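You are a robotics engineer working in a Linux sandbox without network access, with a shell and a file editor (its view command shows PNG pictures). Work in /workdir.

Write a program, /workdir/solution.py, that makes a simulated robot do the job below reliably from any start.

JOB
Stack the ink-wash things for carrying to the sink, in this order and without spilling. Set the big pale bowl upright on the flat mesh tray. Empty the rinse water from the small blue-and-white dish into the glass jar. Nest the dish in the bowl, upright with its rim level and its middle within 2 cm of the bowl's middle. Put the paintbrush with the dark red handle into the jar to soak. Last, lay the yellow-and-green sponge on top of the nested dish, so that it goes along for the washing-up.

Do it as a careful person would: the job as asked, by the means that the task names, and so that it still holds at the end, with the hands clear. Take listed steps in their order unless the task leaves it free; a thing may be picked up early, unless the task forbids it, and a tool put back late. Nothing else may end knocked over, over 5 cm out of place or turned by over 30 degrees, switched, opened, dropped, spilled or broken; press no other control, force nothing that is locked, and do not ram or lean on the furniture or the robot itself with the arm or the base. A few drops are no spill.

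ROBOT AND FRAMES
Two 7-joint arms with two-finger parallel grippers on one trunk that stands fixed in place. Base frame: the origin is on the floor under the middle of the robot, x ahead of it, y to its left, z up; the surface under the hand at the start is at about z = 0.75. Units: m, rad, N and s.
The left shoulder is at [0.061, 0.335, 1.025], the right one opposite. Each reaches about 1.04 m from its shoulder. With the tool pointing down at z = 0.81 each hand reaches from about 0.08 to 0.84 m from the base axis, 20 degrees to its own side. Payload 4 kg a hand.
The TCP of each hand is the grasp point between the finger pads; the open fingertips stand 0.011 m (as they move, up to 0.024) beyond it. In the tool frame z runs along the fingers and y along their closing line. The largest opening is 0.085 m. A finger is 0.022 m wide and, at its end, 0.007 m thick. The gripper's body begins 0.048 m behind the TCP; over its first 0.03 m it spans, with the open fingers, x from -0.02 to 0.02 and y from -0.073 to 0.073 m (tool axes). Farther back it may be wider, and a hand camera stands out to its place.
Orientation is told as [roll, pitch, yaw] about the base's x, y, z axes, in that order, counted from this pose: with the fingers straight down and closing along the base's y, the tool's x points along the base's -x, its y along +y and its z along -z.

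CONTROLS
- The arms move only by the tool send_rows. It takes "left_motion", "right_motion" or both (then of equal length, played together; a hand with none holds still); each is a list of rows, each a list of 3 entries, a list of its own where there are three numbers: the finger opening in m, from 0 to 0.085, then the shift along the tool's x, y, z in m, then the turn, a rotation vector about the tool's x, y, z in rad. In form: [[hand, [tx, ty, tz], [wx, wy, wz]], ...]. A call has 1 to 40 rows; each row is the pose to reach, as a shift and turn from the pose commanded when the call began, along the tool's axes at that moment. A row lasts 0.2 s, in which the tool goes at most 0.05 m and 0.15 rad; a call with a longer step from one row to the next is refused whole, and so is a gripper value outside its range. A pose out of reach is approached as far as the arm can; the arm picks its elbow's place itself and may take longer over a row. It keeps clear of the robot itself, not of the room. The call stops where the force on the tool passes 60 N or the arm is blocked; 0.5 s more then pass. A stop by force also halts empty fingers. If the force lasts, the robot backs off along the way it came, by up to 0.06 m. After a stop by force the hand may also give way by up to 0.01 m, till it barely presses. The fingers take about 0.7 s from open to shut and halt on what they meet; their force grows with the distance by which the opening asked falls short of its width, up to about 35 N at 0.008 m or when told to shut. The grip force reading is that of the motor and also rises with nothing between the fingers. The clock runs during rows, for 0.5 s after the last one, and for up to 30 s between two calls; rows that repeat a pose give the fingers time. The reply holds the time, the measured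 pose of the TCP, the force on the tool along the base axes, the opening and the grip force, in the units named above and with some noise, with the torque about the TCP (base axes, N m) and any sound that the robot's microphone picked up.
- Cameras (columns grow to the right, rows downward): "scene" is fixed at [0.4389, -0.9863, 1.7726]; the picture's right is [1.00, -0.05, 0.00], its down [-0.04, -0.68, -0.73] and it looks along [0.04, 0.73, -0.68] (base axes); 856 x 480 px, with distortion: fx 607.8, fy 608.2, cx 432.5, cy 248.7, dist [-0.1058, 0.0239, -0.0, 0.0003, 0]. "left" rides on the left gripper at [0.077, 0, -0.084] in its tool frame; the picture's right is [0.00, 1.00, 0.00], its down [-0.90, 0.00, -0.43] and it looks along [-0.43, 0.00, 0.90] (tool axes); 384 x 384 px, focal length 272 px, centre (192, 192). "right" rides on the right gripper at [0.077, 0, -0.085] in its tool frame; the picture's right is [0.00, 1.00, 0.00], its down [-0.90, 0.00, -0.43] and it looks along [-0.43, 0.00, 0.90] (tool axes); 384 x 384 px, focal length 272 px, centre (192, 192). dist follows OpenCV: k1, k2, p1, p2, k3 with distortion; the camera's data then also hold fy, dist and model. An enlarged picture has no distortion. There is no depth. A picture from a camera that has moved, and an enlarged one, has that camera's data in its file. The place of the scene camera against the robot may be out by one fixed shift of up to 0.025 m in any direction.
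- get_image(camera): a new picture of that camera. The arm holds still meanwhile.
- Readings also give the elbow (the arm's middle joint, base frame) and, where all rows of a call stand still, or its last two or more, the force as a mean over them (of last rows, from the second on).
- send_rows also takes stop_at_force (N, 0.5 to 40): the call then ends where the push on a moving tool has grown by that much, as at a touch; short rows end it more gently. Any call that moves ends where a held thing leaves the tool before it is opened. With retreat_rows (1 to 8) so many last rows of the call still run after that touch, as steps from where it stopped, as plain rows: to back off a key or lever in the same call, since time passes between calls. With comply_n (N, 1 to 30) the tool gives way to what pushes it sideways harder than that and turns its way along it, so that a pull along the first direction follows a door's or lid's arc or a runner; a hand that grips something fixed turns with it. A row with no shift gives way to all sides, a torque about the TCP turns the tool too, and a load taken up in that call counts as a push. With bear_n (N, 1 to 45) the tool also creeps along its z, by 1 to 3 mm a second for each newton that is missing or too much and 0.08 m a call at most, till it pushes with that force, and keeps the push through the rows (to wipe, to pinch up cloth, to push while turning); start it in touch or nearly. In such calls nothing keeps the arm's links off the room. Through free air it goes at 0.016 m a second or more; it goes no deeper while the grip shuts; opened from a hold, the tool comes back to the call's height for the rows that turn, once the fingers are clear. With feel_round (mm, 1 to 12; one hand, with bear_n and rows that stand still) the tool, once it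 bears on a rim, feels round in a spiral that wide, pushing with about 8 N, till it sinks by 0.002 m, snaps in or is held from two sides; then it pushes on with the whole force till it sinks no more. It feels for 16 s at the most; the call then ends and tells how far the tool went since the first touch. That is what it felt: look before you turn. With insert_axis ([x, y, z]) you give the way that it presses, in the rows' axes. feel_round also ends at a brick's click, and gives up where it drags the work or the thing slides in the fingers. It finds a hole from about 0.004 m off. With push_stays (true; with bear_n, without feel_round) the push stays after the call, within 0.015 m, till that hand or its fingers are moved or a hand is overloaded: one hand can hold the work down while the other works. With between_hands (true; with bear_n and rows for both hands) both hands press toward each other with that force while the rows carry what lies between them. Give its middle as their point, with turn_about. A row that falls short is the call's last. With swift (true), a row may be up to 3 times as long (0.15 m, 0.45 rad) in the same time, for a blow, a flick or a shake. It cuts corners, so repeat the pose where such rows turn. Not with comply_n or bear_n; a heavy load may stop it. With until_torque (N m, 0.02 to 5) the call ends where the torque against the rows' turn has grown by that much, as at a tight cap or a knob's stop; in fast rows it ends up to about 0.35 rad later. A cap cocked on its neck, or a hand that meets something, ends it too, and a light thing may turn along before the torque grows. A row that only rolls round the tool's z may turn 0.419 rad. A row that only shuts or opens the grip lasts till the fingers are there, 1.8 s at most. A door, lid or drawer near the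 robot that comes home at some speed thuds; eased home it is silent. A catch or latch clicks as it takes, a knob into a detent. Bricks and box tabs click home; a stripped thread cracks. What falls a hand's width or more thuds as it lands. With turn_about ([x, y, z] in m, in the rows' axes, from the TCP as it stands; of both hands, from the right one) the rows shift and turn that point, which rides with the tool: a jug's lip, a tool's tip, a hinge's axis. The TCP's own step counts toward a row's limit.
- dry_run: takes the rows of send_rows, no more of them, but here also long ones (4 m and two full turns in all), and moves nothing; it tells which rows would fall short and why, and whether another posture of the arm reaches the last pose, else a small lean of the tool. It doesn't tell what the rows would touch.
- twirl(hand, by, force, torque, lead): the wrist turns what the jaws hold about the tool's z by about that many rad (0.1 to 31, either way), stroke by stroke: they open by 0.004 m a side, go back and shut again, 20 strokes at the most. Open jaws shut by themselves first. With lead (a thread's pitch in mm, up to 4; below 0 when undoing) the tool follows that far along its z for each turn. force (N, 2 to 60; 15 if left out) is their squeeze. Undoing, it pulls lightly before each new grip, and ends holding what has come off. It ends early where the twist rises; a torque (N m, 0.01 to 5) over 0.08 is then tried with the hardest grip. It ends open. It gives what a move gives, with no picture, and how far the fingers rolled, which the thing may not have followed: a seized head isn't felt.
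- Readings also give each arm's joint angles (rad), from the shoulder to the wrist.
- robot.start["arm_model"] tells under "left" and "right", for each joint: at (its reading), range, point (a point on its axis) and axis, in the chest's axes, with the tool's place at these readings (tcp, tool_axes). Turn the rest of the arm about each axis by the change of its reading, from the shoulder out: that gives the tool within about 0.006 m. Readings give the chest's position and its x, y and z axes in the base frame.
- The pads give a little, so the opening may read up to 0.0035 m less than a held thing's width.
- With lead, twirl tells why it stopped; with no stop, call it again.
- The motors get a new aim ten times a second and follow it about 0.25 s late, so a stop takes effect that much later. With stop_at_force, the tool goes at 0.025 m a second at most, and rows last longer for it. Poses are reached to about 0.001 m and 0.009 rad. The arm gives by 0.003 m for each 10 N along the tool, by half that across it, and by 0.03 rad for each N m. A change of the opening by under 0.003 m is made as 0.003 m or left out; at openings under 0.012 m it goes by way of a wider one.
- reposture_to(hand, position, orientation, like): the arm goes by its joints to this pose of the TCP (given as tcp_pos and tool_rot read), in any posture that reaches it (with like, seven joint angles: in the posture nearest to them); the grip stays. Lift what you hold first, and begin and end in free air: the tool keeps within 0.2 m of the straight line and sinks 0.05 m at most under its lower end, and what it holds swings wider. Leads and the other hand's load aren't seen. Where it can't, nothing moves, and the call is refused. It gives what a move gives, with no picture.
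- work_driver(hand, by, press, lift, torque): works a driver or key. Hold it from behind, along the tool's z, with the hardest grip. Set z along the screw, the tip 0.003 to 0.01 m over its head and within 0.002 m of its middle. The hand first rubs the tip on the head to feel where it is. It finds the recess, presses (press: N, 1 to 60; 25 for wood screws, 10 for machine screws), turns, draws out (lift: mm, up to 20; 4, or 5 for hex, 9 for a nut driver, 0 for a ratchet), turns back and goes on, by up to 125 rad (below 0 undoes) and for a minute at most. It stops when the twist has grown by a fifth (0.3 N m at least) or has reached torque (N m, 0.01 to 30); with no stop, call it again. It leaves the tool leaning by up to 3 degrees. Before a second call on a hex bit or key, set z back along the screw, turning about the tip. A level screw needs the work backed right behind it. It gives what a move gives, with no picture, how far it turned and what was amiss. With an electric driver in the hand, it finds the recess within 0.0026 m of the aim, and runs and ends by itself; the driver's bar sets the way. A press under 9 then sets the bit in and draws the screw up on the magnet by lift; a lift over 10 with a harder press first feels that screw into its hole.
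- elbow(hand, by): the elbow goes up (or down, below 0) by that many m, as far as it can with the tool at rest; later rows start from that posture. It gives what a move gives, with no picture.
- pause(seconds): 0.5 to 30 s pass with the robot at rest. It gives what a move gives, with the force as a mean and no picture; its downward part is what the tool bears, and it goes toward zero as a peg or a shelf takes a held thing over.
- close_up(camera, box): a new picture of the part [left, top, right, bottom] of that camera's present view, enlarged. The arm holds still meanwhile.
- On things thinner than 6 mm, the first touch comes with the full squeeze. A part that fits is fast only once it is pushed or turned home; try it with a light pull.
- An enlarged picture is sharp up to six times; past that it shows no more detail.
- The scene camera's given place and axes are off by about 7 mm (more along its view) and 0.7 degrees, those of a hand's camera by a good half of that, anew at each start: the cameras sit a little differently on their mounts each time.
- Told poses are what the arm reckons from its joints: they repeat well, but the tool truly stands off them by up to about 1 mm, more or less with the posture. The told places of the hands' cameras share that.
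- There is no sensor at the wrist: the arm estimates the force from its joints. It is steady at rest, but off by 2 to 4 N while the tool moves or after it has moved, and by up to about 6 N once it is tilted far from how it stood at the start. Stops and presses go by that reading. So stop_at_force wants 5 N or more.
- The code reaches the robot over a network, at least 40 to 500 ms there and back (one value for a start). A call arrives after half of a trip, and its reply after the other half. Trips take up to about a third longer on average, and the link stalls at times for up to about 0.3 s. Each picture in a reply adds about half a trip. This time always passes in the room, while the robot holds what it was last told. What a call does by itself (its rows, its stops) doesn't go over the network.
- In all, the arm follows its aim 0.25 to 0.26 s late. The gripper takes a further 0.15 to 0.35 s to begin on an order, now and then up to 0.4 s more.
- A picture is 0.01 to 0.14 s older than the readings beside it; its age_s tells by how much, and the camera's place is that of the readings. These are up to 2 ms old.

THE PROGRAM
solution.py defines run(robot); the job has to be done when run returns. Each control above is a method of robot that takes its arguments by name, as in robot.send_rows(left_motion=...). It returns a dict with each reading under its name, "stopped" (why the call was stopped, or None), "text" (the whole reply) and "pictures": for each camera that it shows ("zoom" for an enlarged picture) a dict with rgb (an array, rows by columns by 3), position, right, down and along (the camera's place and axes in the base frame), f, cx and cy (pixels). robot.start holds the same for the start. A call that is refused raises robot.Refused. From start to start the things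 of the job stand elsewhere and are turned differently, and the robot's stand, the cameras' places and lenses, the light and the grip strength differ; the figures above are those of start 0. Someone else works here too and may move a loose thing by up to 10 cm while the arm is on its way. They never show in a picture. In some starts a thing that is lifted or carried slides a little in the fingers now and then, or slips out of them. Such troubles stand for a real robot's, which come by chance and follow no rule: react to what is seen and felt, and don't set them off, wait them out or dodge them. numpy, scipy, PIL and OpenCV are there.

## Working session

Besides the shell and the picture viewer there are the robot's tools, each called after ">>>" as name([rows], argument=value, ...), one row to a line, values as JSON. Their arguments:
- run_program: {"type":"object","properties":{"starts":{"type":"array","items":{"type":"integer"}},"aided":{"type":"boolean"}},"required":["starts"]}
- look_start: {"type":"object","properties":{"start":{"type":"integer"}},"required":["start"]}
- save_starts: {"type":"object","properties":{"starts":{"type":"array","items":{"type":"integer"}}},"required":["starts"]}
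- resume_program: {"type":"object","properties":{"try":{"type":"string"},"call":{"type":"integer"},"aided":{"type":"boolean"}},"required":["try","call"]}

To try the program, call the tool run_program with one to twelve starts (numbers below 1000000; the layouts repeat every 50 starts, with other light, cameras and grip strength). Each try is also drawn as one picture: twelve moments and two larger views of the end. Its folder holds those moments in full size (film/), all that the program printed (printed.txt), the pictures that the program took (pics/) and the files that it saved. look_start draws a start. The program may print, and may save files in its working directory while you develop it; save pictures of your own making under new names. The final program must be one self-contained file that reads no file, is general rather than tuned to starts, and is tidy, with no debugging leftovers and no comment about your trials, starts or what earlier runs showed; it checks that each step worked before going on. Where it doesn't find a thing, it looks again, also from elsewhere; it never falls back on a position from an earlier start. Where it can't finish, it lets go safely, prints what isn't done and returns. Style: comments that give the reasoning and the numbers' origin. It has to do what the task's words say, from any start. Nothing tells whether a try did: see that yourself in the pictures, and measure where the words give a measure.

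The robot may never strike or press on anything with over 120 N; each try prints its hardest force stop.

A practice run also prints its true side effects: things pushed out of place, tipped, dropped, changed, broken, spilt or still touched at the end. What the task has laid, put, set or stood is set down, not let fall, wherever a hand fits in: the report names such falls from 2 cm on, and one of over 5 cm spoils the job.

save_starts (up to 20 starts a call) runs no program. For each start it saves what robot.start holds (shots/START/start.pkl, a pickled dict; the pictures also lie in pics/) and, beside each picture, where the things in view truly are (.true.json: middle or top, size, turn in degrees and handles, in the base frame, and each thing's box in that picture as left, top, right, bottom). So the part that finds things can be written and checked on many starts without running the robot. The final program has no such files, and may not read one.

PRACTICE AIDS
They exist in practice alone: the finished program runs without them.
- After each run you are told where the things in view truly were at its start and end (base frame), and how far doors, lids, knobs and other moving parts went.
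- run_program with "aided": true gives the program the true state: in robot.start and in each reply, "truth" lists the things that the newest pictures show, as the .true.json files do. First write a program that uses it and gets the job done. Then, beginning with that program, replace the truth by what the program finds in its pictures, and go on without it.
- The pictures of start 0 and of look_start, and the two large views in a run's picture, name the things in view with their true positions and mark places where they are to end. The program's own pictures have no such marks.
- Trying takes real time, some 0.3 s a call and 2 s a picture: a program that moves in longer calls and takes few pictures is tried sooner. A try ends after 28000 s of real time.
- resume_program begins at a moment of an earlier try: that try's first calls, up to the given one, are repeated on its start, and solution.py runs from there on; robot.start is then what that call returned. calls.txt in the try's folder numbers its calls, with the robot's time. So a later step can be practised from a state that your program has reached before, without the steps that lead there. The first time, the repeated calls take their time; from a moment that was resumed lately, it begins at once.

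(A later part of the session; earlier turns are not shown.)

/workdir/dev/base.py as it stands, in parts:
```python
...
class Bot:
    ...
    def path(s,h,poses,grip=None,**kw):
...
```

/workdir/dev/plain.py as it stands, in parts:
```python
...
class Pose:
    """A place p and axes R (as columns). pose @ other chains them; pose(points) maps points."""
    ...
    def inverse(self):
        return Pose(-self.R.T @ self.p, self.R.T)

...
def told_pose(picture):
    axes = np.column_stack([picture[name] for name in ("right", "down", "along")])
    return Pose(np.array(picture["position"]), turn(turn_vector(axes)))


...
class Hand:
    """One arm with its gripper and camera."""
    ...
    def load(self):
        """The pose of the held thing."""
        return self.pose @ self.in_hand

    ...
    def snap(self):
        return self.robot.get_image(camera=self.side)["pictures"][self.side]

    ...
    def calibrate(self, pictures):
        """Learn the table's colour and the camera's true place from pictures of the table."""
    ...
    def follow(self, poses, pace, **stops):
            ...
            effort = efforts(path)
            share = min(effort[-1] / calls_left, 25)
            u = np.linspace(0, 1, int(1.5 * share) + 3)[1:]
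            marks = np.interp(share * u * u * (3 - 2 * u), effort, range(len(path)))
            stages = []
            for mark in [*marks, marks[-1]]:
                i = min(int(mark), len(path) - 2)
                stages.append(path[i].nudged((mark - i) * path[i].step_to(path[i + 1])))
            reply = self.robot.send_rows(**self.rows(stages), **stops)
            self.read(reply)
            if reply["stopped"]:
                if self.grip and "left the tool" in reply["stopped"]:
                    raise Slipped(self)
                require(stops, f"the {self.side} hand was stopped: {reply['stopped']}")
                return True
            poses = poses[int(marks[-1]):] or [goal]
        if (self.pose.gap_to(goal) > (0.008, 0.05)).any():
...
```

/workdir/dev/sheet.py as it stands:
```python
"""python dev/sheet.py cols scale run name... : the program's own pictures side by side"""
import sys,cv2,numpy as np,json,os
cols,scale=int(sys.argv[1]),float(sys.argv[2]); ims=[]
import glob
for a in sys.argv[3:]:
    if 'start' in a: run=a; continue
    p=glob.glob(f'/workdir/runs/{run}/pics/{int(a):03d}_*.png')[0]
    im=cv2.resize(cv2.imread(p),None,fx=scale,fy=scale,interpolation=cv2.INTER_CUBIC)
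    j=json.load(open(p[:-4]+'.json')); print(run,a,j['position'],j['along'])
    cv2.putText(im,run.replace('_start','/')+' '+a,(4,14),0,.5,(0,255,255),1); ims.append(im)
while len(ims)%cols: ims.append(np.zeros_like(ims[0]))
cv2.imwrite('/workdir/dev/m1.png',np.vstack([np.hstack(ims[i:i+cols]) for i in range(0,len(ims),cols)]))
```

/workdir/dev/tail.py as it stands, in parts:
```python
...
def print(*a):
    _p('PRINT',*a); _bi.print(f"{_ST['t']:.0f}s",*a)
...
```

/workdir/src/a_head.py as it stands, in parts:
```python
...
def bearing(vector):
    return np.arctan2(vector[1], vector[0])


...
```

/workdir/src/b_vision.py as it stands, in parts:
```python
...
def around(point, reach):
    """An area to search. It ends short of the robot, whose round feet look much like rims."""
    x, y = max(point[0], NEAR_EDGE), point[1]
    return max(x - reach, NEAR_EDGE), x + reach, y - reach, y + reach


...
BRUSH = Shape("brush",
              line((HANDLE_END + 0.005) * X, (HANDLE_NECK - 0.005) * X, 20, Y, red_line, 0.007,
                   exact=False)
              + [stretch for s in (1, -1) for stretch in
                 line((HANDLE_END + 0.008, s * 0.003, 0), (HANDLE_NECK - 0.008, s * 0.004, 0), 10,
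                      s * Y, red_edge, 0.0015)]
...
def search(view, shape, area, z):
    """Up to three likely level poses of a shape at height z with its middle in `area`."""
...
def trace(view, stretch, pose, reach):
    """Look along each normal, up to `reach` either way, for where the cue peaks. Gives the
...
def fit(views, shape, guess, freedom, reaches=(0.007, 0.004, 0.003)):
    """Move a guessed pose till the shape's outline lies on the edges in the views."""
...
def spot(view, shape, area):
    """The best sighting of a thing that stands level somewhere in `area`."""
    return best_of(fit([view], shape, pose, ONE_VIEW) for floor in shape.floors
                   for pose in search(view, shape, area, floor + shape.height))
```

>>> run_program(starts=[40,41,42,43,44,45,46,47,48,49])

```text
start 40: the program ran to its end; ended at 425 s after 182 calls; force stops 0; side effects: none; picture: runs/039_start40/film.png
truly, at the start (base frame, m): water bowl middle [0.374, 0.167, 0.775], turned -20.0 degrees; mesh tray middle [0.287, 0.384, 0.758], turned 153.0 degrees; ink dish middle [0.259, -0.102, 0.763], turned 68.0 degrees; water jar middle [0.389, -0.317, 0.797], turned 143.0 degrees; water bowl top [0.374, 0.167, 0.754], turned -20.0 degrees; wash brush middle [0.72, -0.227, 0.754], turned 0.0 degrees; sponge middle [0.522, -0.264, 0.766]; list card middle [0.555, 0.035, 0.751], turned -95.0 degrees; swatch card middle [0.675, 0.055, 0.751], turned -86.0 degrees; wash card middle [0.565, -0.12, 0.751], turned -88.0 degrees; mixing tile middle [0.678, -0.115, 0.753], turned -93.0 degrees; ruler middle [0.758, -0.04, 0.751], turned -91.0 degrees; pen cap middle [0.728, 0.238, 0.757], turned 24.0 degrees
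truly, at the end (base frame, m): water bowl middle [0.286, 0.386, 0.792], turned 54.0 degrees; mesh tray middle [0.287, 0.384, 0.758], turned 153.0 degrees; ink dish middle [0.285, 0.385, 0.784], turned 59.0 degrees; water jar middle [0.389, -0.317, 0.797], turned 143.0 degrees; wash brush middle [0.376, -0.302, 0.836], turned -47.0 degrees; sponge middle [0.286, 0.388, 0.813]; rubber stamp middle [0.69, -0.56, 0.839], turned -84.0 degrees; flower page middle [0.632, 0.323, 0.764], turned to -0.0 degrees (shut 0.0, open 184.0); sketchbook middle [0.626, 0.322, 0.761], turned -124.0 degrees; ink pad middle [0.714, -0.7, 0.807], turned -90.0 degrees; ink pad lid middle [0.786, -0.7, 0.831], turned to 150.0 degrees (shut 0.0, open 150.0)
truly, parts that move: flower page turns from 0 (shut) to 184 (open) degrees: -0 at the start, -0 to -0 on the way, -0 at the end; sketchbook cover turns from 0 (shut) to 90 (open) degrees: -0 at the start, -0 to -0 on the way, -0 at the end; ink pad lid turns from 0 (shut) to 150 (open) degrees: 150 at the start, 150 to 150 on the way, 150 at the end; fern page turns from 0 (shut) to 184 (open) degrees: -0 at the start, -0 to -0 on the way, -0 at the end
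All done.

start 41: the program ran to its end; ended at 397 s after 173 calls; force stops 0; side effects: none; picture: runs/039_start41/film.png
truly, at the start (base frame, m): water bowl middle [0.393, 0.018, 0.775], turned -61.0 degrees; mesh tray middle [0.443, 0.483, 0.758], turned 55.0 degrees; ink dish middle [0.456, -0.154, 0.763], turned 4.0 degrees; water jar middle [0.489, -0.368, 0.797], turned 7.0 degrees; water bowl top [0.393, 0.018, 0.754], turned -61.0 degrees; wash brush middle [0.86, -0.368, 0.754], turned -61.0 degrees; sponge middle [0.641, -0.334, 0.766]
truly, at the end (base frame, m): water bowl middle [0.441, 0.482, 0.792], turned 57.0 degrees; mesh tray middle [0.443, 0.483, 0.758], turned 55.0 degrees; ink dish middle [0.442, 0.484, 0.784], turned 78.0 degrees; water jar middle [0.489, -0.368, 0.797], turned 7.0 degrees; water bowl top [0.441, 0.482, 0.771], turned 57.0 degrees; wash brush middle [0.86, -0.368, 0.754], turned -61.0 degrees; sponge middle [0.641, -0.334, 0.766]; rubber stamp middle [0.74, -0.61, 0.839], turned -84.0 degrees; eraser middle [0.62, 0.665, 0.756], turned -18.0 degrees; case of medium leads middle [0.712, 0.571, 0.753], turned -54.0 degrees; flower page middle [0.682, 0.273, 0.764], turned to -0.0 degrees (shut 0.0, open 184.0); sketchbook middle [0.676, 0.272, 0.761], turned -124.0 degrees; highlighter button middle [0.748, 0.523, 0.757], slid to -0.0 (shut 0.0, open 0.012); sketchbook cover middle [0.68, 0.269, 0.751], turned to -0.0 degrees (shut 0.0, open 90.0); lead case cap middle [0.739, 0.591, 0.753], turned -54.0 degrees; mechanical pencil middle [0.787, 0.541, 0.754], turned -97.0 degrees
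truly, parts that move: flower page turns from 0 (shut) to 184 (open) degrees: -0 at the start, -0 to -0 on the way, -0 at the end; highlighter button slides from 0 (shut) to 12 (open) mm: -0 at the start, -0 to -0 on the way, -0 at the end; sketchbook cover turns from 0 (shut) to 90 (open) degrees: -0 at the start, -0 to -0 on the way, -0 at the end; pencil tin lid turns from 0 (shut) to 112 (open) degrees: 112 at the start, 112 to 112 on the way, 112 at the end
Trouble: the right arm fell short
Trouble: the right arm fell short
Trouble: the right arm fell short
Trouble: the right arm fell short
Trouble: the right arm fell short
Not done: put the brush into the jar; lay the sponge on the dish

start 42: the program ran to its end; ended at 424 s after 176 calls; force stops 0; side effects: none; picture: runs/039_start42/film.png
truly, at the start (base frame, m): water bowl middle [0.406, 0.069, 0.775], turned 34.0 degrees; mesh tray middle [0.386, 0.37, 0.758], turned 177.0 degrees; ink dish middle [0.506, -0.149, 0.763], turned -161.0 degrees; water jar middle [0.332, -0.317, 0.797], turned 118.0 degrees; water bowl top [0.406, 0.069, 0.754], turned 34.0 degrees; wash brush middle [0.532, -0.328, 0.754], turned 165.0 degrees; sponge middle [0.896, -0.227, 0.766]
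truly, at the end (base frame, m): water bowl middle [0.384, 0.375, 0.792], turned 120.0 degrees; mesh tray middle [0.386, 0.37, 0.758], turned 177.0 degrees; ink dish middle [0.384, 0.375, 0.784], turned -87.0 degrees; water jar middle [0.332, -0.317, 0.797], turned 118.0 degrees; wash brush middle [0.34, -0.336, 0.836], turned 106.0 degrees; sponge middle [0.385, 0.375, 0.813]; rubber stamp middle [0.74, -0.56, 0.839], turned -84.0 degrees; flower page middle [0.682, 0.323, 0.764], turned to -0.0 degrees (shut 0.0, open 184.0); sketchbook middle [0.676, 0.322, 0.761], turned -124.0 degrees; pink ink brush pen middle [0.754, 0.303, 0.769], turned 24.0 degrees; ink pad middle [0.764, -0.7, 0.807], turned -90.0 degrees
truly, parts that move: flower page turns from 0 (shut) to 184 (open) degrees: -0 at the start, -0 to -0 on the way, -0 at the end; sketchbook cover turns from 0 (shut) to 90 (open) degrees: -0 at the start, -0 to -0 on the way, -0 at the end; fern page turns from 0 (shut) to 184 (open) degrees: -0 at the start, -0 to -0 on the way, -0 at the end; ink pad lid turns from 0 (shut) to 150 (open) degrees: 150 at the start, 150 to 150 on the way, 150 at the end
All done.

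start 43: the program ran to its end; ended at 419 s after 169 calls; force stops 0; side effects: none; picture: runs/039_start43/film.png
truly, at the start (base frame, m): water bowl middle [0.381, 0.058, 0.775], turned -36.0 degrees; mesh tray middle [0.517, 0.519, 0.758], turned -1.0 degrees; ink dish middle [0.372, -0.164, 0.763], turned 110.0 degrees; water jar middle [0.499, -0.249, 0.797], turned -67.0 degrees; water bowl top [0.381, 0.058, 0.754], turned -36.0 degrees; wash brush middle [0.705, -0.287, 0.754], turned 2.0 degrees; sponge middle [0.916, -0.334, 0.766]
truly, at the end (base frame, m): water bowl middle [0.518, 0.516, 0.792], turned 74.0 degrees; mesh tray middle [0.517, 0.519, 0.758], turned -1.0 degrees; ink dish middle [0.518, 0.516, 0.784], turned -138.0 degrees; water jar middle [0.499, -0.249, 0.797], turned -67.0 degrees; wash brush middle [0.495, -0.229, 0.836], turned -77.0 degrees; sponge middle [0.52, 0.516, 0.813]; rubber stamp middle [0.74, -0.56, 0.839], turned -84.0 degrees; flower page middle [0.682, 0.323, 0.764], turned to -0.0 degrees (shut 0.0, open 184.0); fern page middle [0.682, 0.323, 0.763], turned to -0.0 degrees (shut 0.0, open 184.0); sketchbook middle [0.676, 0.322, 0.761], turned -124.0 degrees; sketchbook cover middle [0.68, 0.319, 0.751], turned to -0.0 degrees (shut 0.0, open 90.0); pencil button middle [0.716, 0.602, 0.754], slid to -0.0 (shut 0.0, open 0.002); case of medium leads middle [0.712, 0.621, 0.753], turned -54.0 degrees; highlighter button middle [0.748, 0.573, 0.757], slid to -0.0 (shut 0.0, open 0.012); lead case cap middle [0.739, 0.641, 0.753], turned -54.0 degrees; pink ink brush pen middle [0.754, 0.303, 0.769], turned 24.0 degrees
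truly, parts that move: flower page turns from 0 (shut) to 184 (open) degrees: -0 at the start, -0 to -0 on the way, -0 at the end; sketchbook cover turns from 0 (shut) to 90 (open) degrees: -0 at the start, -0 to -0 on the way, -0 at the end; pencil button slides from 0 (shut) to 2 (open) mm: -0 at the start, -0 to -0 on the way, -0 at the end; highlighter button slides from 0 (shut) to 12 (open) mm: -0 at the start, -0 to -0 on the way, -0 at the end; ink pad lid turns from 0 (shut) to 150 (open) degrees: 150 at the start, 150 to 150 on the way, 150 at the end; fern page turns from 0 (shut) to 184 (open) degrees: -0 at the start, -0 to -0 on the way, -0 at the end
All done.

start 44: the program ran to its end; ended at 451 s after 190 calls; force stops 0; side effects: spilled 6 ml or g; something was spilt; picture: runs/039_start44/film.png
truly, at the start (base frame, m): water bowl middle [0.425, 0.055, 0.775], turned -153.0 degrees; mesh tray middle [0.446, 0.27, 0.758], turned 71.0 degrees; ink dish middle [0.444, -0.16, 0.763], turned -147.0 degrees; water jar middle [0.323, -0.143, 0.797], turned -42.0 degrees; water bowl top [0.425, 0.055, 0.754], turned -153.0 degrees; wash brush middle [0.66, -0.22, 0.754], turned -4.0 degrees; sponge middle [0.718, -0.312, 0.766]
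truly, at the end (base frame, m): water bowl middle [0.443, 0.267, 0.792], turned -149.0 degrees; mesh tray middle [0.446, 0.27, 0.758], turned 71.0 degrees; ink dish middle [0.444, 0.268, 0.784], turned -116.0 degrees; water jar middle [0.323, -0.143, 0.797], turned -42.0 degrees; wash brush middle [0.328, -0.163, 0.836], turned 104.0 degrees; sponge middle [0.44, 0.268, 0.813]; rubber stamp middle [0.74, -0.56, 0.839], turned -84.0 degrees; flower page middle [0.682, 0.323, 0.764], turned to -0.0 degrees (shut 0.0, open 184.0); sketchbook middle [0.676, 0.322, 0.761], turned -124.0 degrees; sketchbook cover middle [0.68, 0.319, 0.751], turned to -0.0 degrees (shut 0.0, open 90.0); pink ink brush pen middle [0.754, 0.303, 0.769], turned 24.0 degrees; ink pad middle [0.764, -0.7, 0.807], turned -90.0 degrees
truly, parts that move: flower page turns from 0 (shut) to 184 (open) degrees: -0 at the start, -0 to -0 on the way, -0 at the end; sketchbook cover turns from 0 (shut) to 90 (open) degrees: -0 at the start, -0 to -0 on the way, -0 at the end; fern page turns from 0 (shut) to 184 (open) degrees: -0 at the start, -0 to -0 on the way, -0 at the end; ink pad lid turns from 0 (shut) to 150 (open) degrees: 150 at the start, 150 to 150 on the way, 150 at the end
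Trouble: the dish is not in the right hand
All done.

start 45: the program ran to its end; ended at 460 s after 176 calls; force stops 0; side effects: none; picture: runs/039_start45/film.png
truly, at the start (base frame, m): water bowl middle [0.299, 0.044, 0.775], turned 168.0 degrees; mesh tray middle [0.321, 0.409, 0.758], turned 85.0 degrees; ink dish middle [0.322, -0.257, 0.763], turned -58.0 degrees; water jar middle [0.442, -0.276, 0.797], turned -22.0 degrees; water bowl top [0.299, 0.044, 0.754], turned 168.0 degrees; wash brush middle [0.61, -0.27, 0.754], turned -4.0 degrees; sponge middle [0.608, -0.36, 0.766]
truly, at the end (base frame, m): water bowl middle [0.321, 0.409, 0.792], turned -130.0 degrees; mesh tray middle [0.321, 0.409, 0.758], turned 85.0 degrees; ink dish middle [0.319, 0.41, 0.784], turned 49.0 degrees; water jar middle [0.442, -0.276, 0.797], turned -22.0 degrees; wash brush middle [0.435, -0.295, 0.836], turned 73.0 degrees; sponge middle [0.316, 0.409, 0.813]; rubber stamp middle [0.69, -0.61, 0.839], turned -84.0 degrees; flower page middle [0.632, 0.273, 0.764], turned to -0.0 degrees (shut 0.0, open 184.0); sketchbook middle [0.626, 0.272, 0.761], turned -124.0 degrees; sketchbook cover middle [0.63, 0.269, 0.751], turned to -0.0 degrees (shut 0.0, open 90.0); pink ink brush pen middle [0.704, 0.253, 0.769], turned 24.0 degrees; wash card middle [0.565, -0.17, 0.751], turned -88.0 degrees; pen cap middle [0.765, 0.326, 0.755], turned -171.0 degrees; ink pad middle [0.714, -0.75, 0.807], turned -90.0 degrees
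truly, parts that move: flower page turns from 0 (shut) to 184 (open) degrees: -0 at the start, -0 to -0 on the way, -0 at the end; sketchbook cover turns from 0 (shut) to 90 (open) degrees: -0 at the start, -0 to -0 on the way, -0 at the end; ink pad lid turns from 0 (shut) to 150 (open) degrees: 150 at the start, 150 to 150 on the way, 150 at the end
All done.

start 46: the program ran to its end; ended at 495 s after 200 calls; force stops 0; side effects: none; picture: runs/039_start46/film.png
truly, at the start (base frame, m): water bowl middle [0.302, 0.012, 0.775], turned 121.0 degrees; mesh tray middle [0.32, 0.301, 0.758], turned -42.0 degrees; ink dish middle [0.251, -0.227, 0.763], turned -96.0 degrees; water jar middle [0.36, -0.204, 0.797], turned 122.0 degrees; water bowl top [0.302, 0.012, 0.754], turned 121.0 degrees; wash brush middle [0.45, -0.259, 0.754], turned -92.0 degrees; sponge middle [0.677, -0.327, 0.766]; rubber stamp middle [0.69, -0.56, 0.839], turned -84.0 degrees; list card middle [0.555, 0.035, 0.751], turned -95.0 degrees
truly, at the end (base frame, m): water bowl middle [0.322, 0.296, 0.792], turned 170.0 degrees; mesh tray middle [0.32, 0.301, 0.758], turned -42.0 degrees; ink dish middle [0.319, 0.295, 0.784], turned -97.0 degrees; water jar middle [0.36, -0.204, 0.797], turned 122.0 degrees; wash brush middle [0.358, -0.183, 0.836], turned -77.0 degrees; sponge middle [0.315, 0.295, 0.813]; rubber stamp middle [0.69, -0.56, 0.839], turned -84.0 degrees; flower page middle [0.632, 0.323, 0.764], turned to -0.0 degrees (shut 0.0, open 184.0); sketchbook middle [0.626, 0.322, 0.761], turned -124.0 degrees; sketchbook cover middle [0.63, 0.319, 0.751], turned to -0.0 degrees (shut 0.0, open 90.0); pink ink brush pen middle [0.704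, 0.303, 0.769], turned 24.0 degrees; ink pad middle [0.714, -0.7, 0.807], turned -90.0 degrees; pen cap middle [0.765, 0.376, 0.755], turned -171.0 degrees; medium fineliner middle [0.775, 0.325, 0.755], turned -171.0 degrees; ink pad lid middle [0.786, -0.7, 0.831], turned to 150.0 degrees (shut 0.0, open 150.0); pen cap middle [0.728, 0.238, 0.757], turned 24.0 degrees
truly, parts that move: flower page turns from 0 (shut) to 184 (open) degrees: -0 at the start, -0 to -0 on the way, -0 at the end; sketchbook cover turns from 0 (shut) to 90 (open) degrees: -0 at the start, -0 to -0 on the way, -0 at the end; ink pad lid turns from 0 (shut) to 150 (open) degrees: 150 at the start, 150 to 150 on the way, 150 at the end
All done.

start 47: the program ran to its end; ended at 464 s after 178 calls; force stops 0; side effects: none; picture: runs/039_start47/film.png
truly, at the start (base frame, m): water bowl middle [0.371, -0.068, 0.775], turned 95.0 degrees; mesh tray middle [0.444, 0.418, 0.758], turned -26.0 degrees; ink dish middle [0.419, -0.326, 0.763], turned -40.0 degrees; water jar middle [0.545, -0.39, 0.797], turned -172.0 degrees; water bowl top [0.371, -0.068, 0.754], turned 95.0 degrees; wash brush middle [0.66, -0.27, 0.754], turned -4.0 degrees; sponge middle [0.726, -0.36, 0.766]; list card middle [0.605, -0.015, 0.751], turned -95.0 degrees; swatch card middle [0.725, 0.005, 0.751], turned -86.0 degrees; wash card middle [0.615, -0.17, 0.751], turned -88.0 degrees; flower page middle [0.682, 0.273, 0.764], turned to -0.0 degrees (shut 0.0, open 184.0); sketchbook middle [0.676, 0.272, 0.761], turned -124.0 degrees; sketchbook cover middle [0.68, 0.269, 0.751], turned to -0.0 degrees (shut 0.0, open 90.0); pen cap middle [0.778, 0.188, 0.757], turned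 24.0 degrees; pink ink brush pen middle [0.754, 0.253, 0.769], turned 24.0 degrees; mixing tile middle [0.728, -0.165, 0.753], turned -93.0 degrees
truly, at the end (base frame, m): water bowl middle [0.444, 0.417, 0.792], turned 171.0 degrees; mesh tray middle [0.444, 0.418, 0.758], turned -26.0 degrees; ink dish middle [0.445, 0.418, 0.784], turned -170.0 degrees; water jar middle [0.545, -0.39, 0.797], turned -172.0 degrees; wash brush middle [0.544, -0.411, 0.836], turned 90.0 degrees; sponge middle [0.442, 0.419, 0.813]; eraser middle [0.62, 0.665, 0.756], turned -18.0 degrees; rubber stamp middle [0.74, -0.61, 0.839], turned -84.0 degrees; case of medium leads middle [0.712, 0.571, 0.753], turned -54.0 degrees; flower page middle [0.682, 0.273, 0.764], turned to -0.0 degrees (shut 0.0, open 184.0); fern page middle [0.682, 0.273, 0.763], turned to -0.0 degrees (shut 0.0, open 184.0); sketchbook middle [0.676, 0.272, 0.761], turned -124.0 degrees; highlighter button middle [0.748, 0.523, 0.757], slid to -0.0 (shut 0.0, open 0.012); sketchbook cover middle [0.68, 0.269, 0.751], turned to -0.0 degrees (shut 0.0, open 90.0); soft drawing pencil middle [0.645, 0.724, 0.753], turned -95.0 degrees; mechanical pencil middle [0.787, 0.541, 0.754], turned -97.0 degrees
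truly, parts that move: flower page turns from 0 (shut) to 184 (open) degrees: -0 at the start, -0 to -0 on the way, -0 at the end; sketchbook cover turns from 0 (shut) to 90 (open) degrees: -0 at the start, -0 to -0 on the way, -0 at the end; highlighter button slides from 0 (shut) to 12 (open) mm: -0 at the start, -0 to -0 on the way, -0 at the end; fern page turns from 0 (shut) to 184 (open) degrees: -0 at the start, -0 to -0 on the way, -0 at the end
All done.

start 48: the program ran to its end; ended at 429 s after 179 calls; force stops 0; side effects: none; picture: runs/039_start48/film.png
truly, at the start (base frame, m): water bowl middle [0.376, 0.277, 0.775], turned -157.0 degrees; mesh tray middle [0.333, 0.491, 0.758], turned 16.0 degrees; ink dish middle [0.504, -0.089, 0.763], turned -35.0 degrees; water jar middle [0.55, -0.324, 0.797], turned -122.0 degrees; water bowl top [0.376, 0.277, 0.754], turned -157.0 degrees; wash brush middle [0.665, -0.207, 0.754], turned 176.0 degrees; sponge middle [0.799, -0.342, 0.766]; list card middle [0.605, 0.035, 0.751], turned -95.0 degrees
truly, at the end (base frame, m): water bowl middle [0.328, 0.493, 0.792], turned -55.0 degrees; mesh tray middle [0.333, 0.491, 0.758], turned 16.0 degrees; ink dish middle [0.328, 0.493, 0.784], turned 56.0 degrees; water jar middle [0.55, -0.324, 0.797], turned -122.0 degrees; water bowl top [0.328, 0.493, 0.771], turned -55.0 degrees; wash brush middle [0.565, -0.338, 0.836], turned 137.0 degrees; sponge middle [0.323, 0.49, 0.813]; rubber stamp middle [0.74, -0.56, 0.839], turned -84.0 degrees; flower page middle [0.682, 0.323, 0.764], turned to -0.0 degrees (shut 0.0, open 184.0); sketchbook middle [0.676, 0.322, 0.761], turned -124.0 degrees; sketchbook cover middle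 [0.68, 0.319, 0.751], turned to -0.0 degrees (shut 0.0, open 90.0); eraser middle [0.62, 0.715, 0.756], turned -18.0 degrees; case of medium leads middle [0.712, 0.621, 0.753], turned -54.0 degrees; pink ink brush pen middle [0.754, 0.303, 0.769], turned 24.0 degrees; mechanical pencil middle [0.787, 0.591, 0.754], turned -97.0 degrees; soft drawing pencil middle [0.645, 0.774, 0.753], turned -95.0 degrees
truly, parts that move: flower page turns from 0 (shut) to 184 (open) degrees: -0 at the start, -0 to -0 on the way, -0 at the end; sketchbook cover turns from 0 (shut) to 90 (open) degrees: -0 at the start, -0 to -0 on the way, -0 at the end; fern page turns from 0 (shut) to 184 (open) degrees: -0 at the start, -0 to -0 on the way, -0 at the end
All done.

start 49: the program ran to its end; ended at 427 s after 172 calls; force stops 0; side effects: none; picture: runs/039_start49/film.png
truly, at the start (base frame, m): water bowl middle [0.379, 0.129, 0.775], turned 87.0 degrees; mesh tray middle [0.31, 0.488, 0.758], turned -90.0 degrees; ink dish middle [0.254, -0.132, 0.763], turned 177.0 degrees; water jar middle [0.361, -0.247, 0.797], turned -139.0 degrees; water bowl top [0.379, 0.129, 0.754], turned 87.0 degrees; wash brush middle [0.476, -0.131, 0.754], turned 89.0 degrees; sponge middle [0.793, -0.309, 0.766]
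truly, at the end (base frame, m): water bowl middle [0.313, 0.495, 0.792], turned 127.0 degrees; mesh tray middle [0.31, 0.488, 0.758], turned -90.0 degrees; ink dish middle [0.313, 0.495, 0.784], turned -62.0 degrees; water jar middle [0.361, -0.247, 0.797], turned -139.0 degrees; water bowl top [0.313, 0.495, 0.771], turned 127.0 degrees; wash brush middle [0.361, -0.268, 0.836], turned 91.0 degrees; sponge middle [0.31, 0.493, 0.813]; rubber stamp middle [0.69, -0.56, 0.839], turned -84.0 degrees; flower page middle [0.632, 0.323, 0.764], turned to -0.0 degrees (shut 0.0, open 184.0); sketchbook middle [0.626, 0.322, 0.761], turned -124.0 degrees; case of medium leads middle [0.662, 0.621, 0.753], turned -54.0 degrees; eraser middle [0.57, 0.715, 0.756], turned -18.0 degrees; pink ink brush pen middle [0.704, 0.303, 0.769], turned 24.0 degrees; mechanical pencil middle [0.737, 0.591, 0.754], turned -97.0 degrees; ink pad middle [0.714, -0.7, 0.807], turned -90.0 degrees; highlighter middle [0.763, 0.549, 0.756], turned -107.0 degrees
truly, parts that move: flower page turns from 0 (shut) to 184 (open) degrees: -0 at the start, -0 to -0 on the way, -0 at the end; sketchbook cover turns from 0 (shut) to 90 (open) degrees: -0 at the start, -0 to -0 on the way, -0 at the end; ink pad lid turns from 0 (shut) to 150 (open) degrees: 150 at the start, 150 to 150 on the way, 150 at the end; fern page turns from 0 (shut) to 184 (open) degrees: -0 at the start, -0 to -0 on the way, -0 at the end
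All done.
```

```bash
cd /workdir; sed -n 95,175p runs/039_start41/calls.txt | sed 's/send_rows/r/; s/get_image/IMG/' | tr '\n' ';'; echo; python - <<'E'
import json,glob
for p in sorted(glob.glob('/workdir/runs/039_start41/pics/*_right.json'))[12:]:
    j=json.load(open(p)); print(p[-14:-11],j['position'],end=' | ')
print()
for p in sorted(glob.glob('/workdir/runs/039_start44/pics/*_right.json'))[:18]:
    j=json.load(open(p)); print(p[-14:-11],j['position'],end=' | ')
E
echo; sed -n 44,85p runs/039_start44/calls.txt | sed 's/send_rows/r/; s/get_image/IMG/' | tr '\n' ';'
```

```text
95 237.2 s r;96 239.1 s r;97 239.2 s IMG;98 241.0 s r;99 241.1 s IMG;100 245.6 s r;101 250.6 s r;102 250.6 s IMG;103 252.4 s r;104 252.5 s IMG;105 256.1 s r;106 256.2 s IMG;107 260.5 s r;108 260.6 s IMG;109 265.5 s r;110 265.6 s IMG;111 270.7 s r;112 270.8 s IMG;113 275.9 s r;114 276.0 s IMG;115 281.0 s r;116 281.1 s IMG;117 283.2 s r;118 283.3 s IMG;119 286.4 s r;120 288.2 s r;121 290.0 s r;122 294.7 s r;123 294.8 s IMG;124 296.5 s r;125 296.6 s IMG;126 302.7 s r;127 302.8 s IMG;128 305.2 s r;129 305.3 s IMG;130 309.0 s r;131 310.6 s r;132 312.4 s r;133 317.1 s r;134 317.2 s IMG;135 319.0 s r;136 319.1 s IMG;137 325.2 s r;138 325.3 s IMG;139 327.4 s r;140 327.4 s IMG;141 330.9 s r;142 332.5 s r;143 334.3 s r;144 339.1 s r;145 339.9 s elbow;146 340.1 s IMG;147 341.8 s r;148 341.9 s IMG;149 348.4 s r;150 350.2 s elbow;151 350.3 s IMG;152 352.7 s r;153 352.8 s IMG;154 356.8 s r;155 358.4 s r;156 360.2 s r;157 364.9 s r;158 365.1 s IMG;159 366.8 s r;160 366.9 s IMG;161 373.1 s r;162 374.4 s elbow;163 374.5 s IMG;164 378.0 s r;165 378.1 s IMG;166 381.5 s r;167 381.6 s IMG;168 383.9 s r;169 384.0 s IMG;170 388.5 s r;171 390.1 s r;172 391.9 s r;173 397.1 s r;
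088 [0.4893, -0.362, 0.987] | 090 [0.3752, 0.0477, 0.9178] | 129 [0.451, -0.3576, 1.073] | 131 [0.528, -0.3786, 1.0743] | 133 [0.4004, -0.2195, 1.1494] | 135 [0.7003, -0.2194, 1.1497] | 138 [0.3613, -0.3803, 1.1482] | 140 [0.4, 0.02, 1.1519] | 142 [0.7272, -0.0765, 1.1426] | 145 [0.8511, 0.0247, 0.9684] | 147 [0.8721, -0.053, 0.9648] | 152 [0.4886, -0.3297, 1.0736] | 155 [0.4887, -0.4085, 1.0738] | 157 [0.816, 0.0184, 0.96] | 159 [0.8695, -0.0408, 0.9723] | 165 [0.4888, -0.3312, 1.073] | 167 [0.4891, -0.4105, 1.0739] | 169 [0.8239, 0.0132, 1.0093] | 171 [0.8635, -0.0575, 1.0141] | 178 [0.4892, -0.3308, 1.0738] | 180 [0.4884, -0.4104, 1.074] | 184 [0.8425, 0.0177, 1.0167] | 186 [0.8429, -0.0628, 1.0056] | 191 [0.4887, -0.3307, 1.0735] | 194 [0.4888, -0.4112, 1.0738] | 197 [0.85, 0.0272, 0.9742] | 199 [0.8387, 0.073, 0.9586] | 201 [0.851, 0.026, 0.9741] | 203 [0.8343, -0.0507, 0.9543] | 
000 [0.2382, -0.2056, 1.3101] | 016 [0.4001, -0.2197, 1.1487] | 018 [0.6996, -0.2186, 1.1496] | 059 [0.2918, -0.1603, 1.0722] | 061 [0.3609, -0.1194, 1.0712] | 063 [0.4083, -0.1691, 1.0115] | 066 [0.4862, -0.1477, 1.0127] | 068 [0.4388, -0.15, 0.9273] | 073 [0.4274, -0.1304, 0.9146] | 079 [0.2905, -0.16, 1.0704] | 081 [0.3601, -0.119, 1.0706] | 084 [0.3846, -0.169, 1.0036] | 086 [0.4604, -0.1488, 1.0039] | 088 [0.4346, -0.1467, 0.9277] | 093 [0.4188, -0.1306, 0.9148] | 096 [0.3214, -0.1363, 1.0038] | 099 [0.3209, -0.1372, 0.9846] | 103 [0.2957, -0.0371, 0.8349] | 
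44 125.5 s IMG;45 127.5 s r;46 127.6 s IMG;47 129.8 s r;48 130.0 s IMG;49 132.3 s r;50 132.5 s IMG;51 135.4 s r;52 135.6 s IMG;53 140.6 s r;54 142.2 s r;55 144.3 s r;56 144.5 s IMG;57 148.0 s r;58 149.3 s r;59 151.2 s r;60 153.3 s r;61 153.5 s IMG;62 155.5 s r;63 155.7 s IMG;64 157.8 s r;65 158.0 s IMG;66 160.4 s r;67 160.5 s IMG;68 163.9 s r;69 164.1 s IMG;70 169.1 s r;71 171.2 s r;72 173.2 s r;73 173.4 s IMG;74 179.9 s r;75 180.1 s IMG;76 180.4 s dry_run;77 182.1 s r;78 182.3 s IMG;79 188.5 s r;80 192.2 s pause;81 192.4 s IMG;82 199.6 s r;83 199.8 s IMG;84 204.9 s r;85 205.1 s IMG;
```

View /workdir/runs/039_start41/film.png

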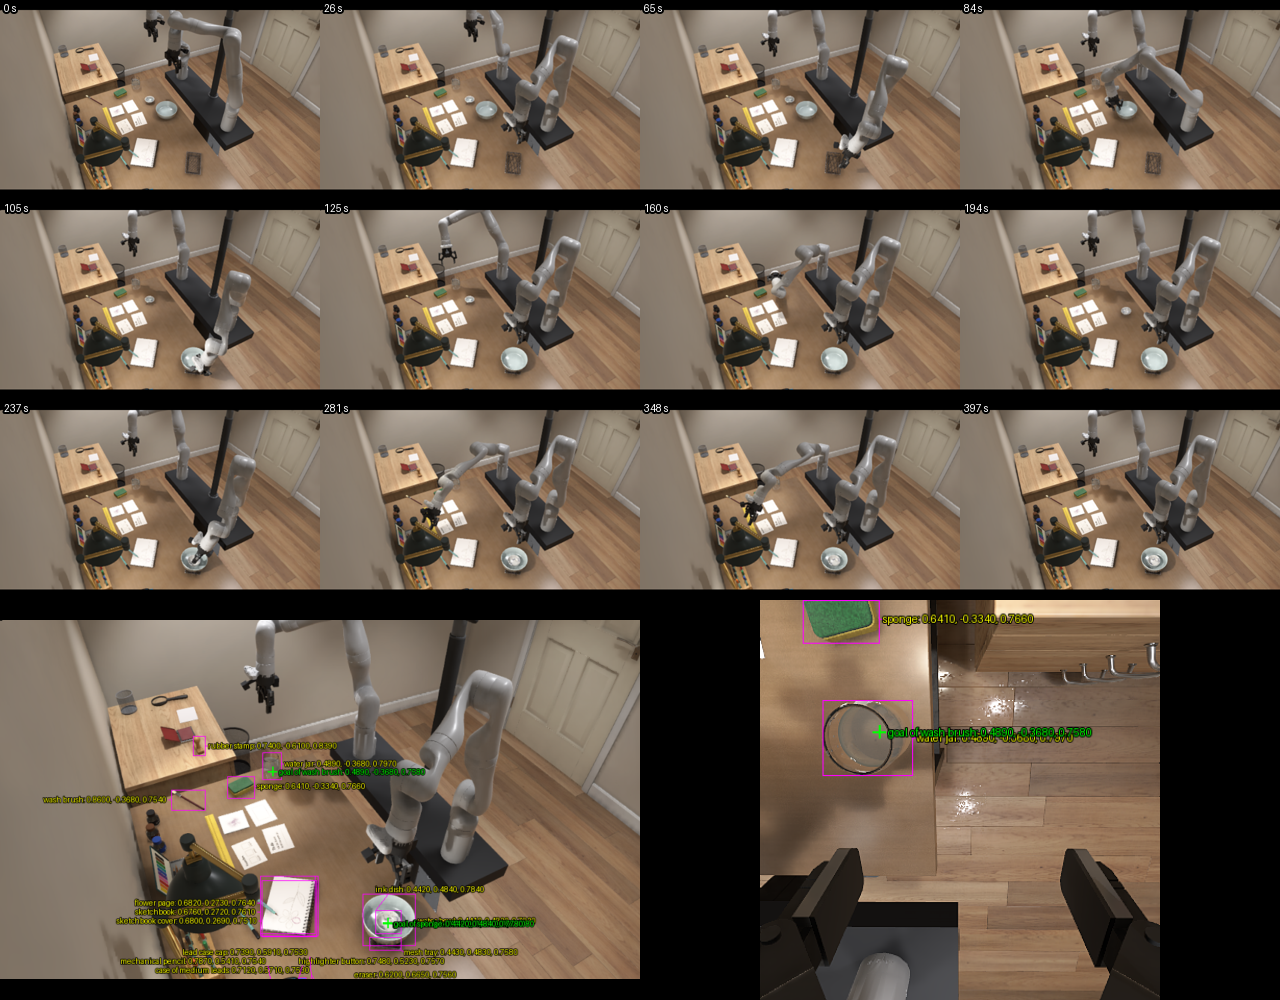

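```bash
cd /workdir && python dev/sheet.py 4 1 039_start41 18 135 142 145 147 157 169 171 >/dev/null; ls runs/039_start41/pics | head -14 | tr '\n' ' '
```

```text
000_left.json 000_left.png 000_right.json 000_right.png 000_scene.json 000_scene.png 006_left.json 006_left.png 008_left.json 008_left.png 016_right.json 016_right.png 018_right.json 018_right.png 
```

View /workdir/dev/m1.png

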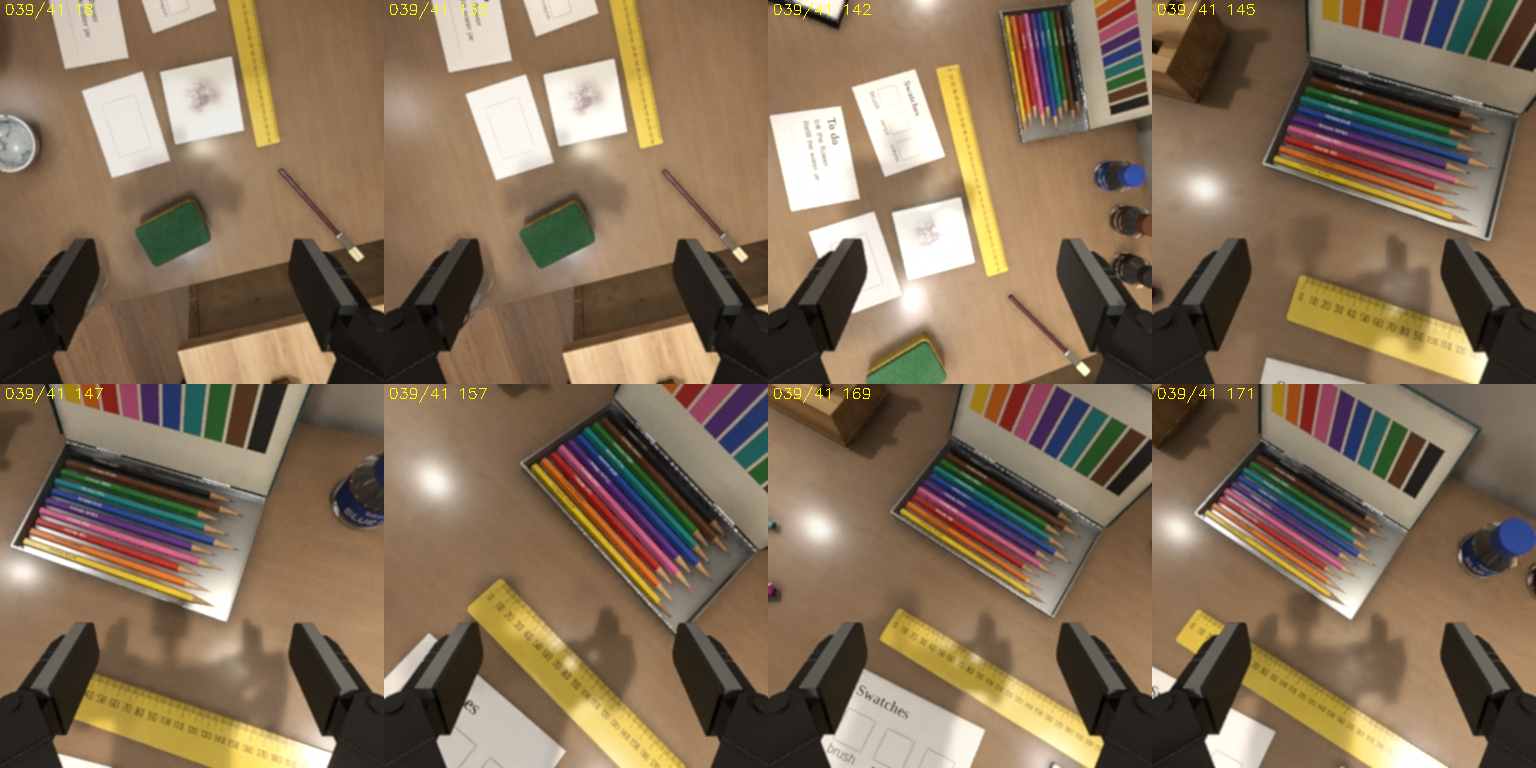

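>>> save_starts(starts=[20,21,22,23,24,25,26,27,28,29,30,31,32,33,34])

```text
shots/20: start.pkl, pics/000_scene.true.json, pics/000_right.true.json, pics/000_left.true.json
shots/21: start.pkl, pics/000_scene.true.json, pics/000_right.true.json, pics/000_left.true.json
shots/22: start.pkl, pics/000_scene.true.json, pics/000_right.true.json, pics/000_left.true.json
shots/23: start.pkl, pics/000_scene.true.json, pics/000_right.true.json, pics/000_left.true.json
shots/24: start.pkl, pics/000_scene.true.json, pics/000_right.true.json, pics/000_left.true.json
shots/25: start.pkl, pics/000_scene.true.json, pics/000_right.true.json, pics/000_left.true.json
shots/26: start.pkl, pics/000_scene.true.json, pics/000_right.true.json, pics/000_left.true.json
shots/27: start.pkl, pics/000_scene.true.json, pics/000_right.true.json, pics/000_left.true.json
shots/28: start.pkl, pics/000_scene.true.json, pics/000_right.true.json, pics/000_left.true.json
shots/29: start.pkl, pics/000_scene.true.json, pics/000_right.true.json, pics/000_left.true.json
shots/30: start.pkl, pics/000_scene.true.json, pics/000_right.true.json, pics/000_left.true.json
shots/31: start.pkl, pics/000_scene.true.json, pics/000_right.true.json, pics/000_left.true.json
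shots/32: start.pkl, pics/000_scene.true.json, pics/000_right.true.json, pics/000_left.true.json
shots/33: start.pkl, pics/000_scene.true.json, pics/000_right.true.json, pics/000_left.true.json
shots/34: start.pkl, pics/000_scene.true.json, pics/000_right.true.json, pics/000_left.true.json
```

>>> save_starts(starts=[35,36,37,38,39,40,41,42,43,44,45,46,47,48,49])

```text
shots/35: start.pkl, pics/000_scene.true.json, pics/000_right.true.json, pics/000_left.true.json
shots/36: start.pkl, pics/000_scene.true.json, pics/000_right.true.json, pics/000_left.true.json
shots/37: start.pkl, pics/000_scene.true.json, pics/000_right.true.json, pics/000_left.true.json
shots/38: start.pkl, pics/000_scene.true.json, pics/000_right.true.json, pics/000_left.true.json
shots/39: start.pkl, pics/000_scene.true.json, pics/000_right.true.json, pics/000_left.true.json
shots/40: start.pkl, pics/000_scene.true.json, pics/000_right.true.json, pics/000_left.true.json
shots/41: start.pkl, pics/000_scene.true.json, pics/000_right.true.json, pics/000_left.true.json
shots/42: start.pkl, pics/000_scene.true.json, pics/000_right.true.json, pics/000_left.true.json
shots/43: start.pkl, pics/000_scene.true.json, pics/000_right.true.json, pics/000_left.true.json
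shots/44: start.pkl, pics/000_scene.true.json, pics/000_right.true.json, pics/000_left.true.json
shots/45: start.pkl, pics/000_scene.true.json, pics/000_right.true.json, pics/000_left.true.json
shots/46: start.pkl, pics/000_scene.true.json, pics/000_right.true.json, pics/000_left.true.json
shots/47: start.pkl, pics/000_scene.true.json, pics/000_right.true.json, pics/000_left.true.json
shots/48: start.pkl, pics/000_scene.true.json, pics/000_right.true.json, pics/000_left.true.json
shots/49: start.pkl, pics/000_scene.true.json, pics/000_right.true.json, pics/000_left.true.json
```

```bash
cd /workdir && cat > dev/mkset.py <<'E'
"""Collect, for each recent try, the calibrated right and left pictures and the true places."""
import sys,pickle,numpy as np,cv2,json,glob,re,os
sys.path.insert(0,'/workdir/dev')
import plain as S
from scipy.spatial.transform import Rotation
NM={'bowl':'water bowl','tray':'mesh tray','dish':'ink dish','jar':'water jar','brush':'wash brush','sponge':'sponge'}
def truth_of(lay):
    T={}
    for p in glob.glob(f'/workdir/shots/{lay}/pics/*.true.json'):
        for t in json.load(open(p))['things']:
            for k,n in NM.items():
                if t['name']==n and 'centre' in t: T[k]=(np.array(t['centre']),t.get('yaw'))
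    return T
def pic(p):
    j=json.load(open(p[:-4]+'.json')); j['rgb']=cv2.imread(p)[:,:,::-1].copy(); return j
out='/workdir/dev/set.pkl'; D=pickle.load(open(out,'rb')) if os.path.exists(out) else {}
for d in sorted(glob.glob('/workdir/runs/0*')):
    run=os.path.basename(d); n=int(run[:3]); start=int(run.split('start')[1])
    if run in D or n<25 or n==28 or 31<=n<=38: continue
    try:
        rec=dict(truth=truth_of(start%50))
        for side in('left','right'):
            P=sorted(glob.glob(f'{d}/pics/*_{side}.png')); pics=[pic(p) for p in P[:3]]
            if os.path.exists(d+'/log.pkl'):
                e=[e for e in pickle.load(open(d+'/log.pkl','rb')) if e['cam']==side and 'tool' in e][0]
                told=S.Pose(*e['tool']).inverse()@S.told_pose(e['pic'])
            else:
                st=pickle.load(open(f'/workdir/shots/{start}/start.pkl','rb'))
                class R: pass
                r=R(); r.start=st; told=S.Hand(r,side).told_mount
            h=S.Hand.__new__(S.Hand); h.side=side; h.told_mount=told; h.calibrate(pics)
            rec[side]=dict(told=(told.p,told.R),mount=(h.mount.p,h.mount.R),colour=h.table_colour,files=P)
        D[run]=rec
    except Exception as e: print(run,repr(e))
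pickle.dump(D,open(out,'wb')); print(len(D),[ (r,set(NM)-set(v['truth'])) for r,v in D.items() if len(v['truth'])<6])
E
cat > dev/useset.py <<'E'
import sys,pickle,numpy as np,cv2,json
sys.path.insert(0,'/workdir/dev')
import plain as S
D=pickle.load(open('/workdir/dev/set.pkl','rb'))
def view(run,side,i,opening=0.085):
    c=D[run][side]; p=c['files'][i] if i<1000 else [f for f in c['files'] if f'/{i-1000:03d}_' in f][0]
    j=json.load(open(p[:-4]+'.json')); j['rgb']=cv2.imread(p)[:,:,::-1].copy()
    h=S.Hand.__new__(S.Hand); h.told_mount=S.Pose(*c['told']); h.mount=S.Pose(*c['mount']); h.table_colour=c['colour']; h.opening=opening
    v=h.view(j); v.raw=j['rgb']; v.tool=h.pose; v.file=p; return v
E
timeout 570 python dev/mkset.py
```

```text
58 []
```

```bash
cd /workdir && cat > dev/t_b41.py <<'E'
from useset import *
np.set_printoptions(precision=2,suppress=True,linewidth=200)
run='039_start41'
def parts(views,pose):
    for v in views:
        print('   ',[f"{st.cue.__name__}:{np.clip(s[seen],0,2).mean():.2f}/{np.abs(o[seen]).mean()*1e3:.1f}" for st in S.BRUSH.outline for o,s,seen in [S.trace(v,st,pose,.004)] if seen.any()])
for i in (1018,1135,1142):
    v=view(run,'right',i)
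    for area in (S.around(v.pose.p,.3),S.around([.86,-.368],.03)):
        for pose in S.search(v,S.BRUSH,area,.754):
            f=S.fit([v],S.BRUSH,pose,S.ONE_VIEW); print(i,f.pose.p,np.degrees(S.bearing(f.pose.R[:,0])).round(),round(f.match,2),round(f.shown,2)); parts([v],f.pose)
vs=[view(run,'right',1145),view(run,'right',1147)]
f=S.spot(vs[0],S.BRUSH,S.around([.97,.03],.12)); print(f.pose.p,f.match,f.shown)
f=S.fit(vs,S.BRUSH,f.pose,S.TWO_VIEWS,(0.012,0.007,0.004,0.003)); print(f.pose.p,f.match,f.shown); parts(vs,f.pose)
E
python dev/t_b41.py
```

```text
1018 [ 0.84 -0.33  0.75] 119.0 0.61 0.76
    ['red_line:0.90/0.1', 'red_edge:0.73/0.4', 'red_edge:0.79/0.3', 'red_edge:0.27/4.3', 'any_line:0.29/1.7']
1018 [ 0.83 -0.32  0.75] 119.0 0.63 0.83
    ['red_line:0.84/0.1', 'red_edge:0.69/0.3', 'red_edge:0.75/0.4', 'red_edge:0.31/4.3', 'any_line:0.42/1.5']
1018 [ 0.83 -0.32  0.75] 119.0 0.65 0.79
    ['red_line:0.88/0.1', 'red_edge:0.73/0.3', 'red_edge:0.80/0.3', 'red_edge:0.43/0.1', 'any_line:0.29/1.6']
1018 [ 0.84 -0.33  0.75] 119.0 0.61 0.76
    ['red_line:0.90/0.1', 'red_edge:0.73/0.4', 'red_edge:0.79/0.3', 'red_edge:0.31/4.3', 'any_line:0.29/1.5']
1018 [ 0.85 -0.35  0.75] 119.0 0.74 0.64
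    ['red_line:0.96/0.1', 'red_edge:0.78/0.5', 'red_edge:0.87/0.5', 'red_edge:0.14/1.0', 'any_line:0.80/0.9']
1018 [ 0.83 -0.32  0.75] 119.0 0.64 0.79
    ['red_line:0.88/0.1', 'red_edge:0.73/0.3', 'red_edge:0.80/0.3', 'red_edge:0.43/0.0', 'any_line:0.28/1.6']
1135 [ 0.84 -0.33  0.75] 119.0 0.61 0.69
    ['red_line:0.89/0.1', 'red_edge:0.74/0.4', 'red_edge:0.79/0.4', 'red_edge:0.03/2.3', 'any_line:0.40/1.3']
1135 [ 0.85 -0.34  0.75] 119.0 0.67 0.67
    ['red_line:0.92/0.2', 'red_edge:0.77/0.5', 'red_edge:0.81/0.4', 'red_edge:0.06/0.7', 'any_line:0.58/0.8']
1135 [ 0.83 -0.32  0.75] 119.0 0.63 0.76
    ['red_line:0.86/0.1', 'red_edge:0.72/0.3', 'red_edge:0.77/0.3', 'red_edge:0.51/0.1', 'any_line:0.29/1.4']
1135 [ 0.84 -0.34  0.75] 119.0 0.63 0.71
    ['red_line:0.89/0.1', 'red_edge:0.75/0.4', 'red_edge:0.83/0.4', 'red_edge:0.04/1.7', 'any_line:0.42/1.4']
1135 [ 0.84 -0.34  0.75] 119.0 0.66 0.67
    ['red_line:0.91/0.2', 'red_edge:0.75/0.5', 'red_edge:0.80/0.4', 'red_edge:0.06/1.4', 'any_line:0.56/0.8']
1135 [ 0.83 -0.32  0.75] 119.0 0.63 0.76
    ['red_line:0.86/0.1', 'red_edge:0.72/0.3', 'red_edge:0.77/0.3', 'red_edge:0.51/0.1', 'any_line:0.29/1.4']
1142 [ 0.86 -0.37  0.75] -61.0 0.97 0.79
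    ['red_line:1.22/0.1', 'red_edge:1.14/0.4', 'red_edge:1.13/0.4', 'red_edge:0.71/0.1', 'red_edge:0.92/0.1']
1142 [0.94 0.02 0.75] -93.0 0.75 1.0
    ['red_line:1.05/1.7', 'red_edge:1.56/2.6', 'red_edge:1.25/0.5', 'red_edge:2.00/0.1', 'red_edge:2.00/0.1', 'any_line:0.99/1.6']
1142 [0.95 0.07 0.75] 86.0 0.74 0.84
    ['red_line:1.04/1.7', 'red_edge:1.25/0.5', 'red_edge:1.56/3.0', 'red_edge:2.00/0.1', 'red_edge:2.00/0.1', 'any_line:0.15/1.7']
1142 [ 0.86 -0.37  0.75] -61.0 0.97 0.79
    ['red_line:1.22/0.1', 'red_edge:1.14/0.4', 'red_edge:1.13/0.4', 'red_edge:0.71/0.1', 'red_edge:0.92/0.1']
1142 [ 0.88 -0.41  0.75] -61.0 0.87 0.53
    ['red_line:1.21/0.1', 'red_edge:1.13/0.2', 'red_edge:1.11/0.2', 'red_edge:0.04/0.6']
1142 [ 0.8  -0.27  0.75] 119.0 0.42 1.0
    ['red_line:0.62/0.4', 'red_edge:0.50/1.0', 'red_edge:0.66/1.3', 'red_edge:0.00/3.5', 'red_edge:0.01/3.7', 'any_line:0.43/1.8']
[0.93 0.02 0.75] 0.9007875508275526 1.0
[0.92 0.02 0.75] 0.870748388356176 1.0
    ['red_line:1.52/1.4', 'red_edge:1.44/1.1', 'red_edge:2.00/0.5', 'red_edge:2.00/2.9', 'red_edge:2.00/0.1', 'any_line:0.73/1.3']
    ['red_line:1.86/1.2', 'red_edge:1.60/0.5', 'red_edge:1.97/0.3', 'red_edge:0.89/1.2', 'red_edge:2.00/0.3', 'any_line:0.81/0.8']
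```

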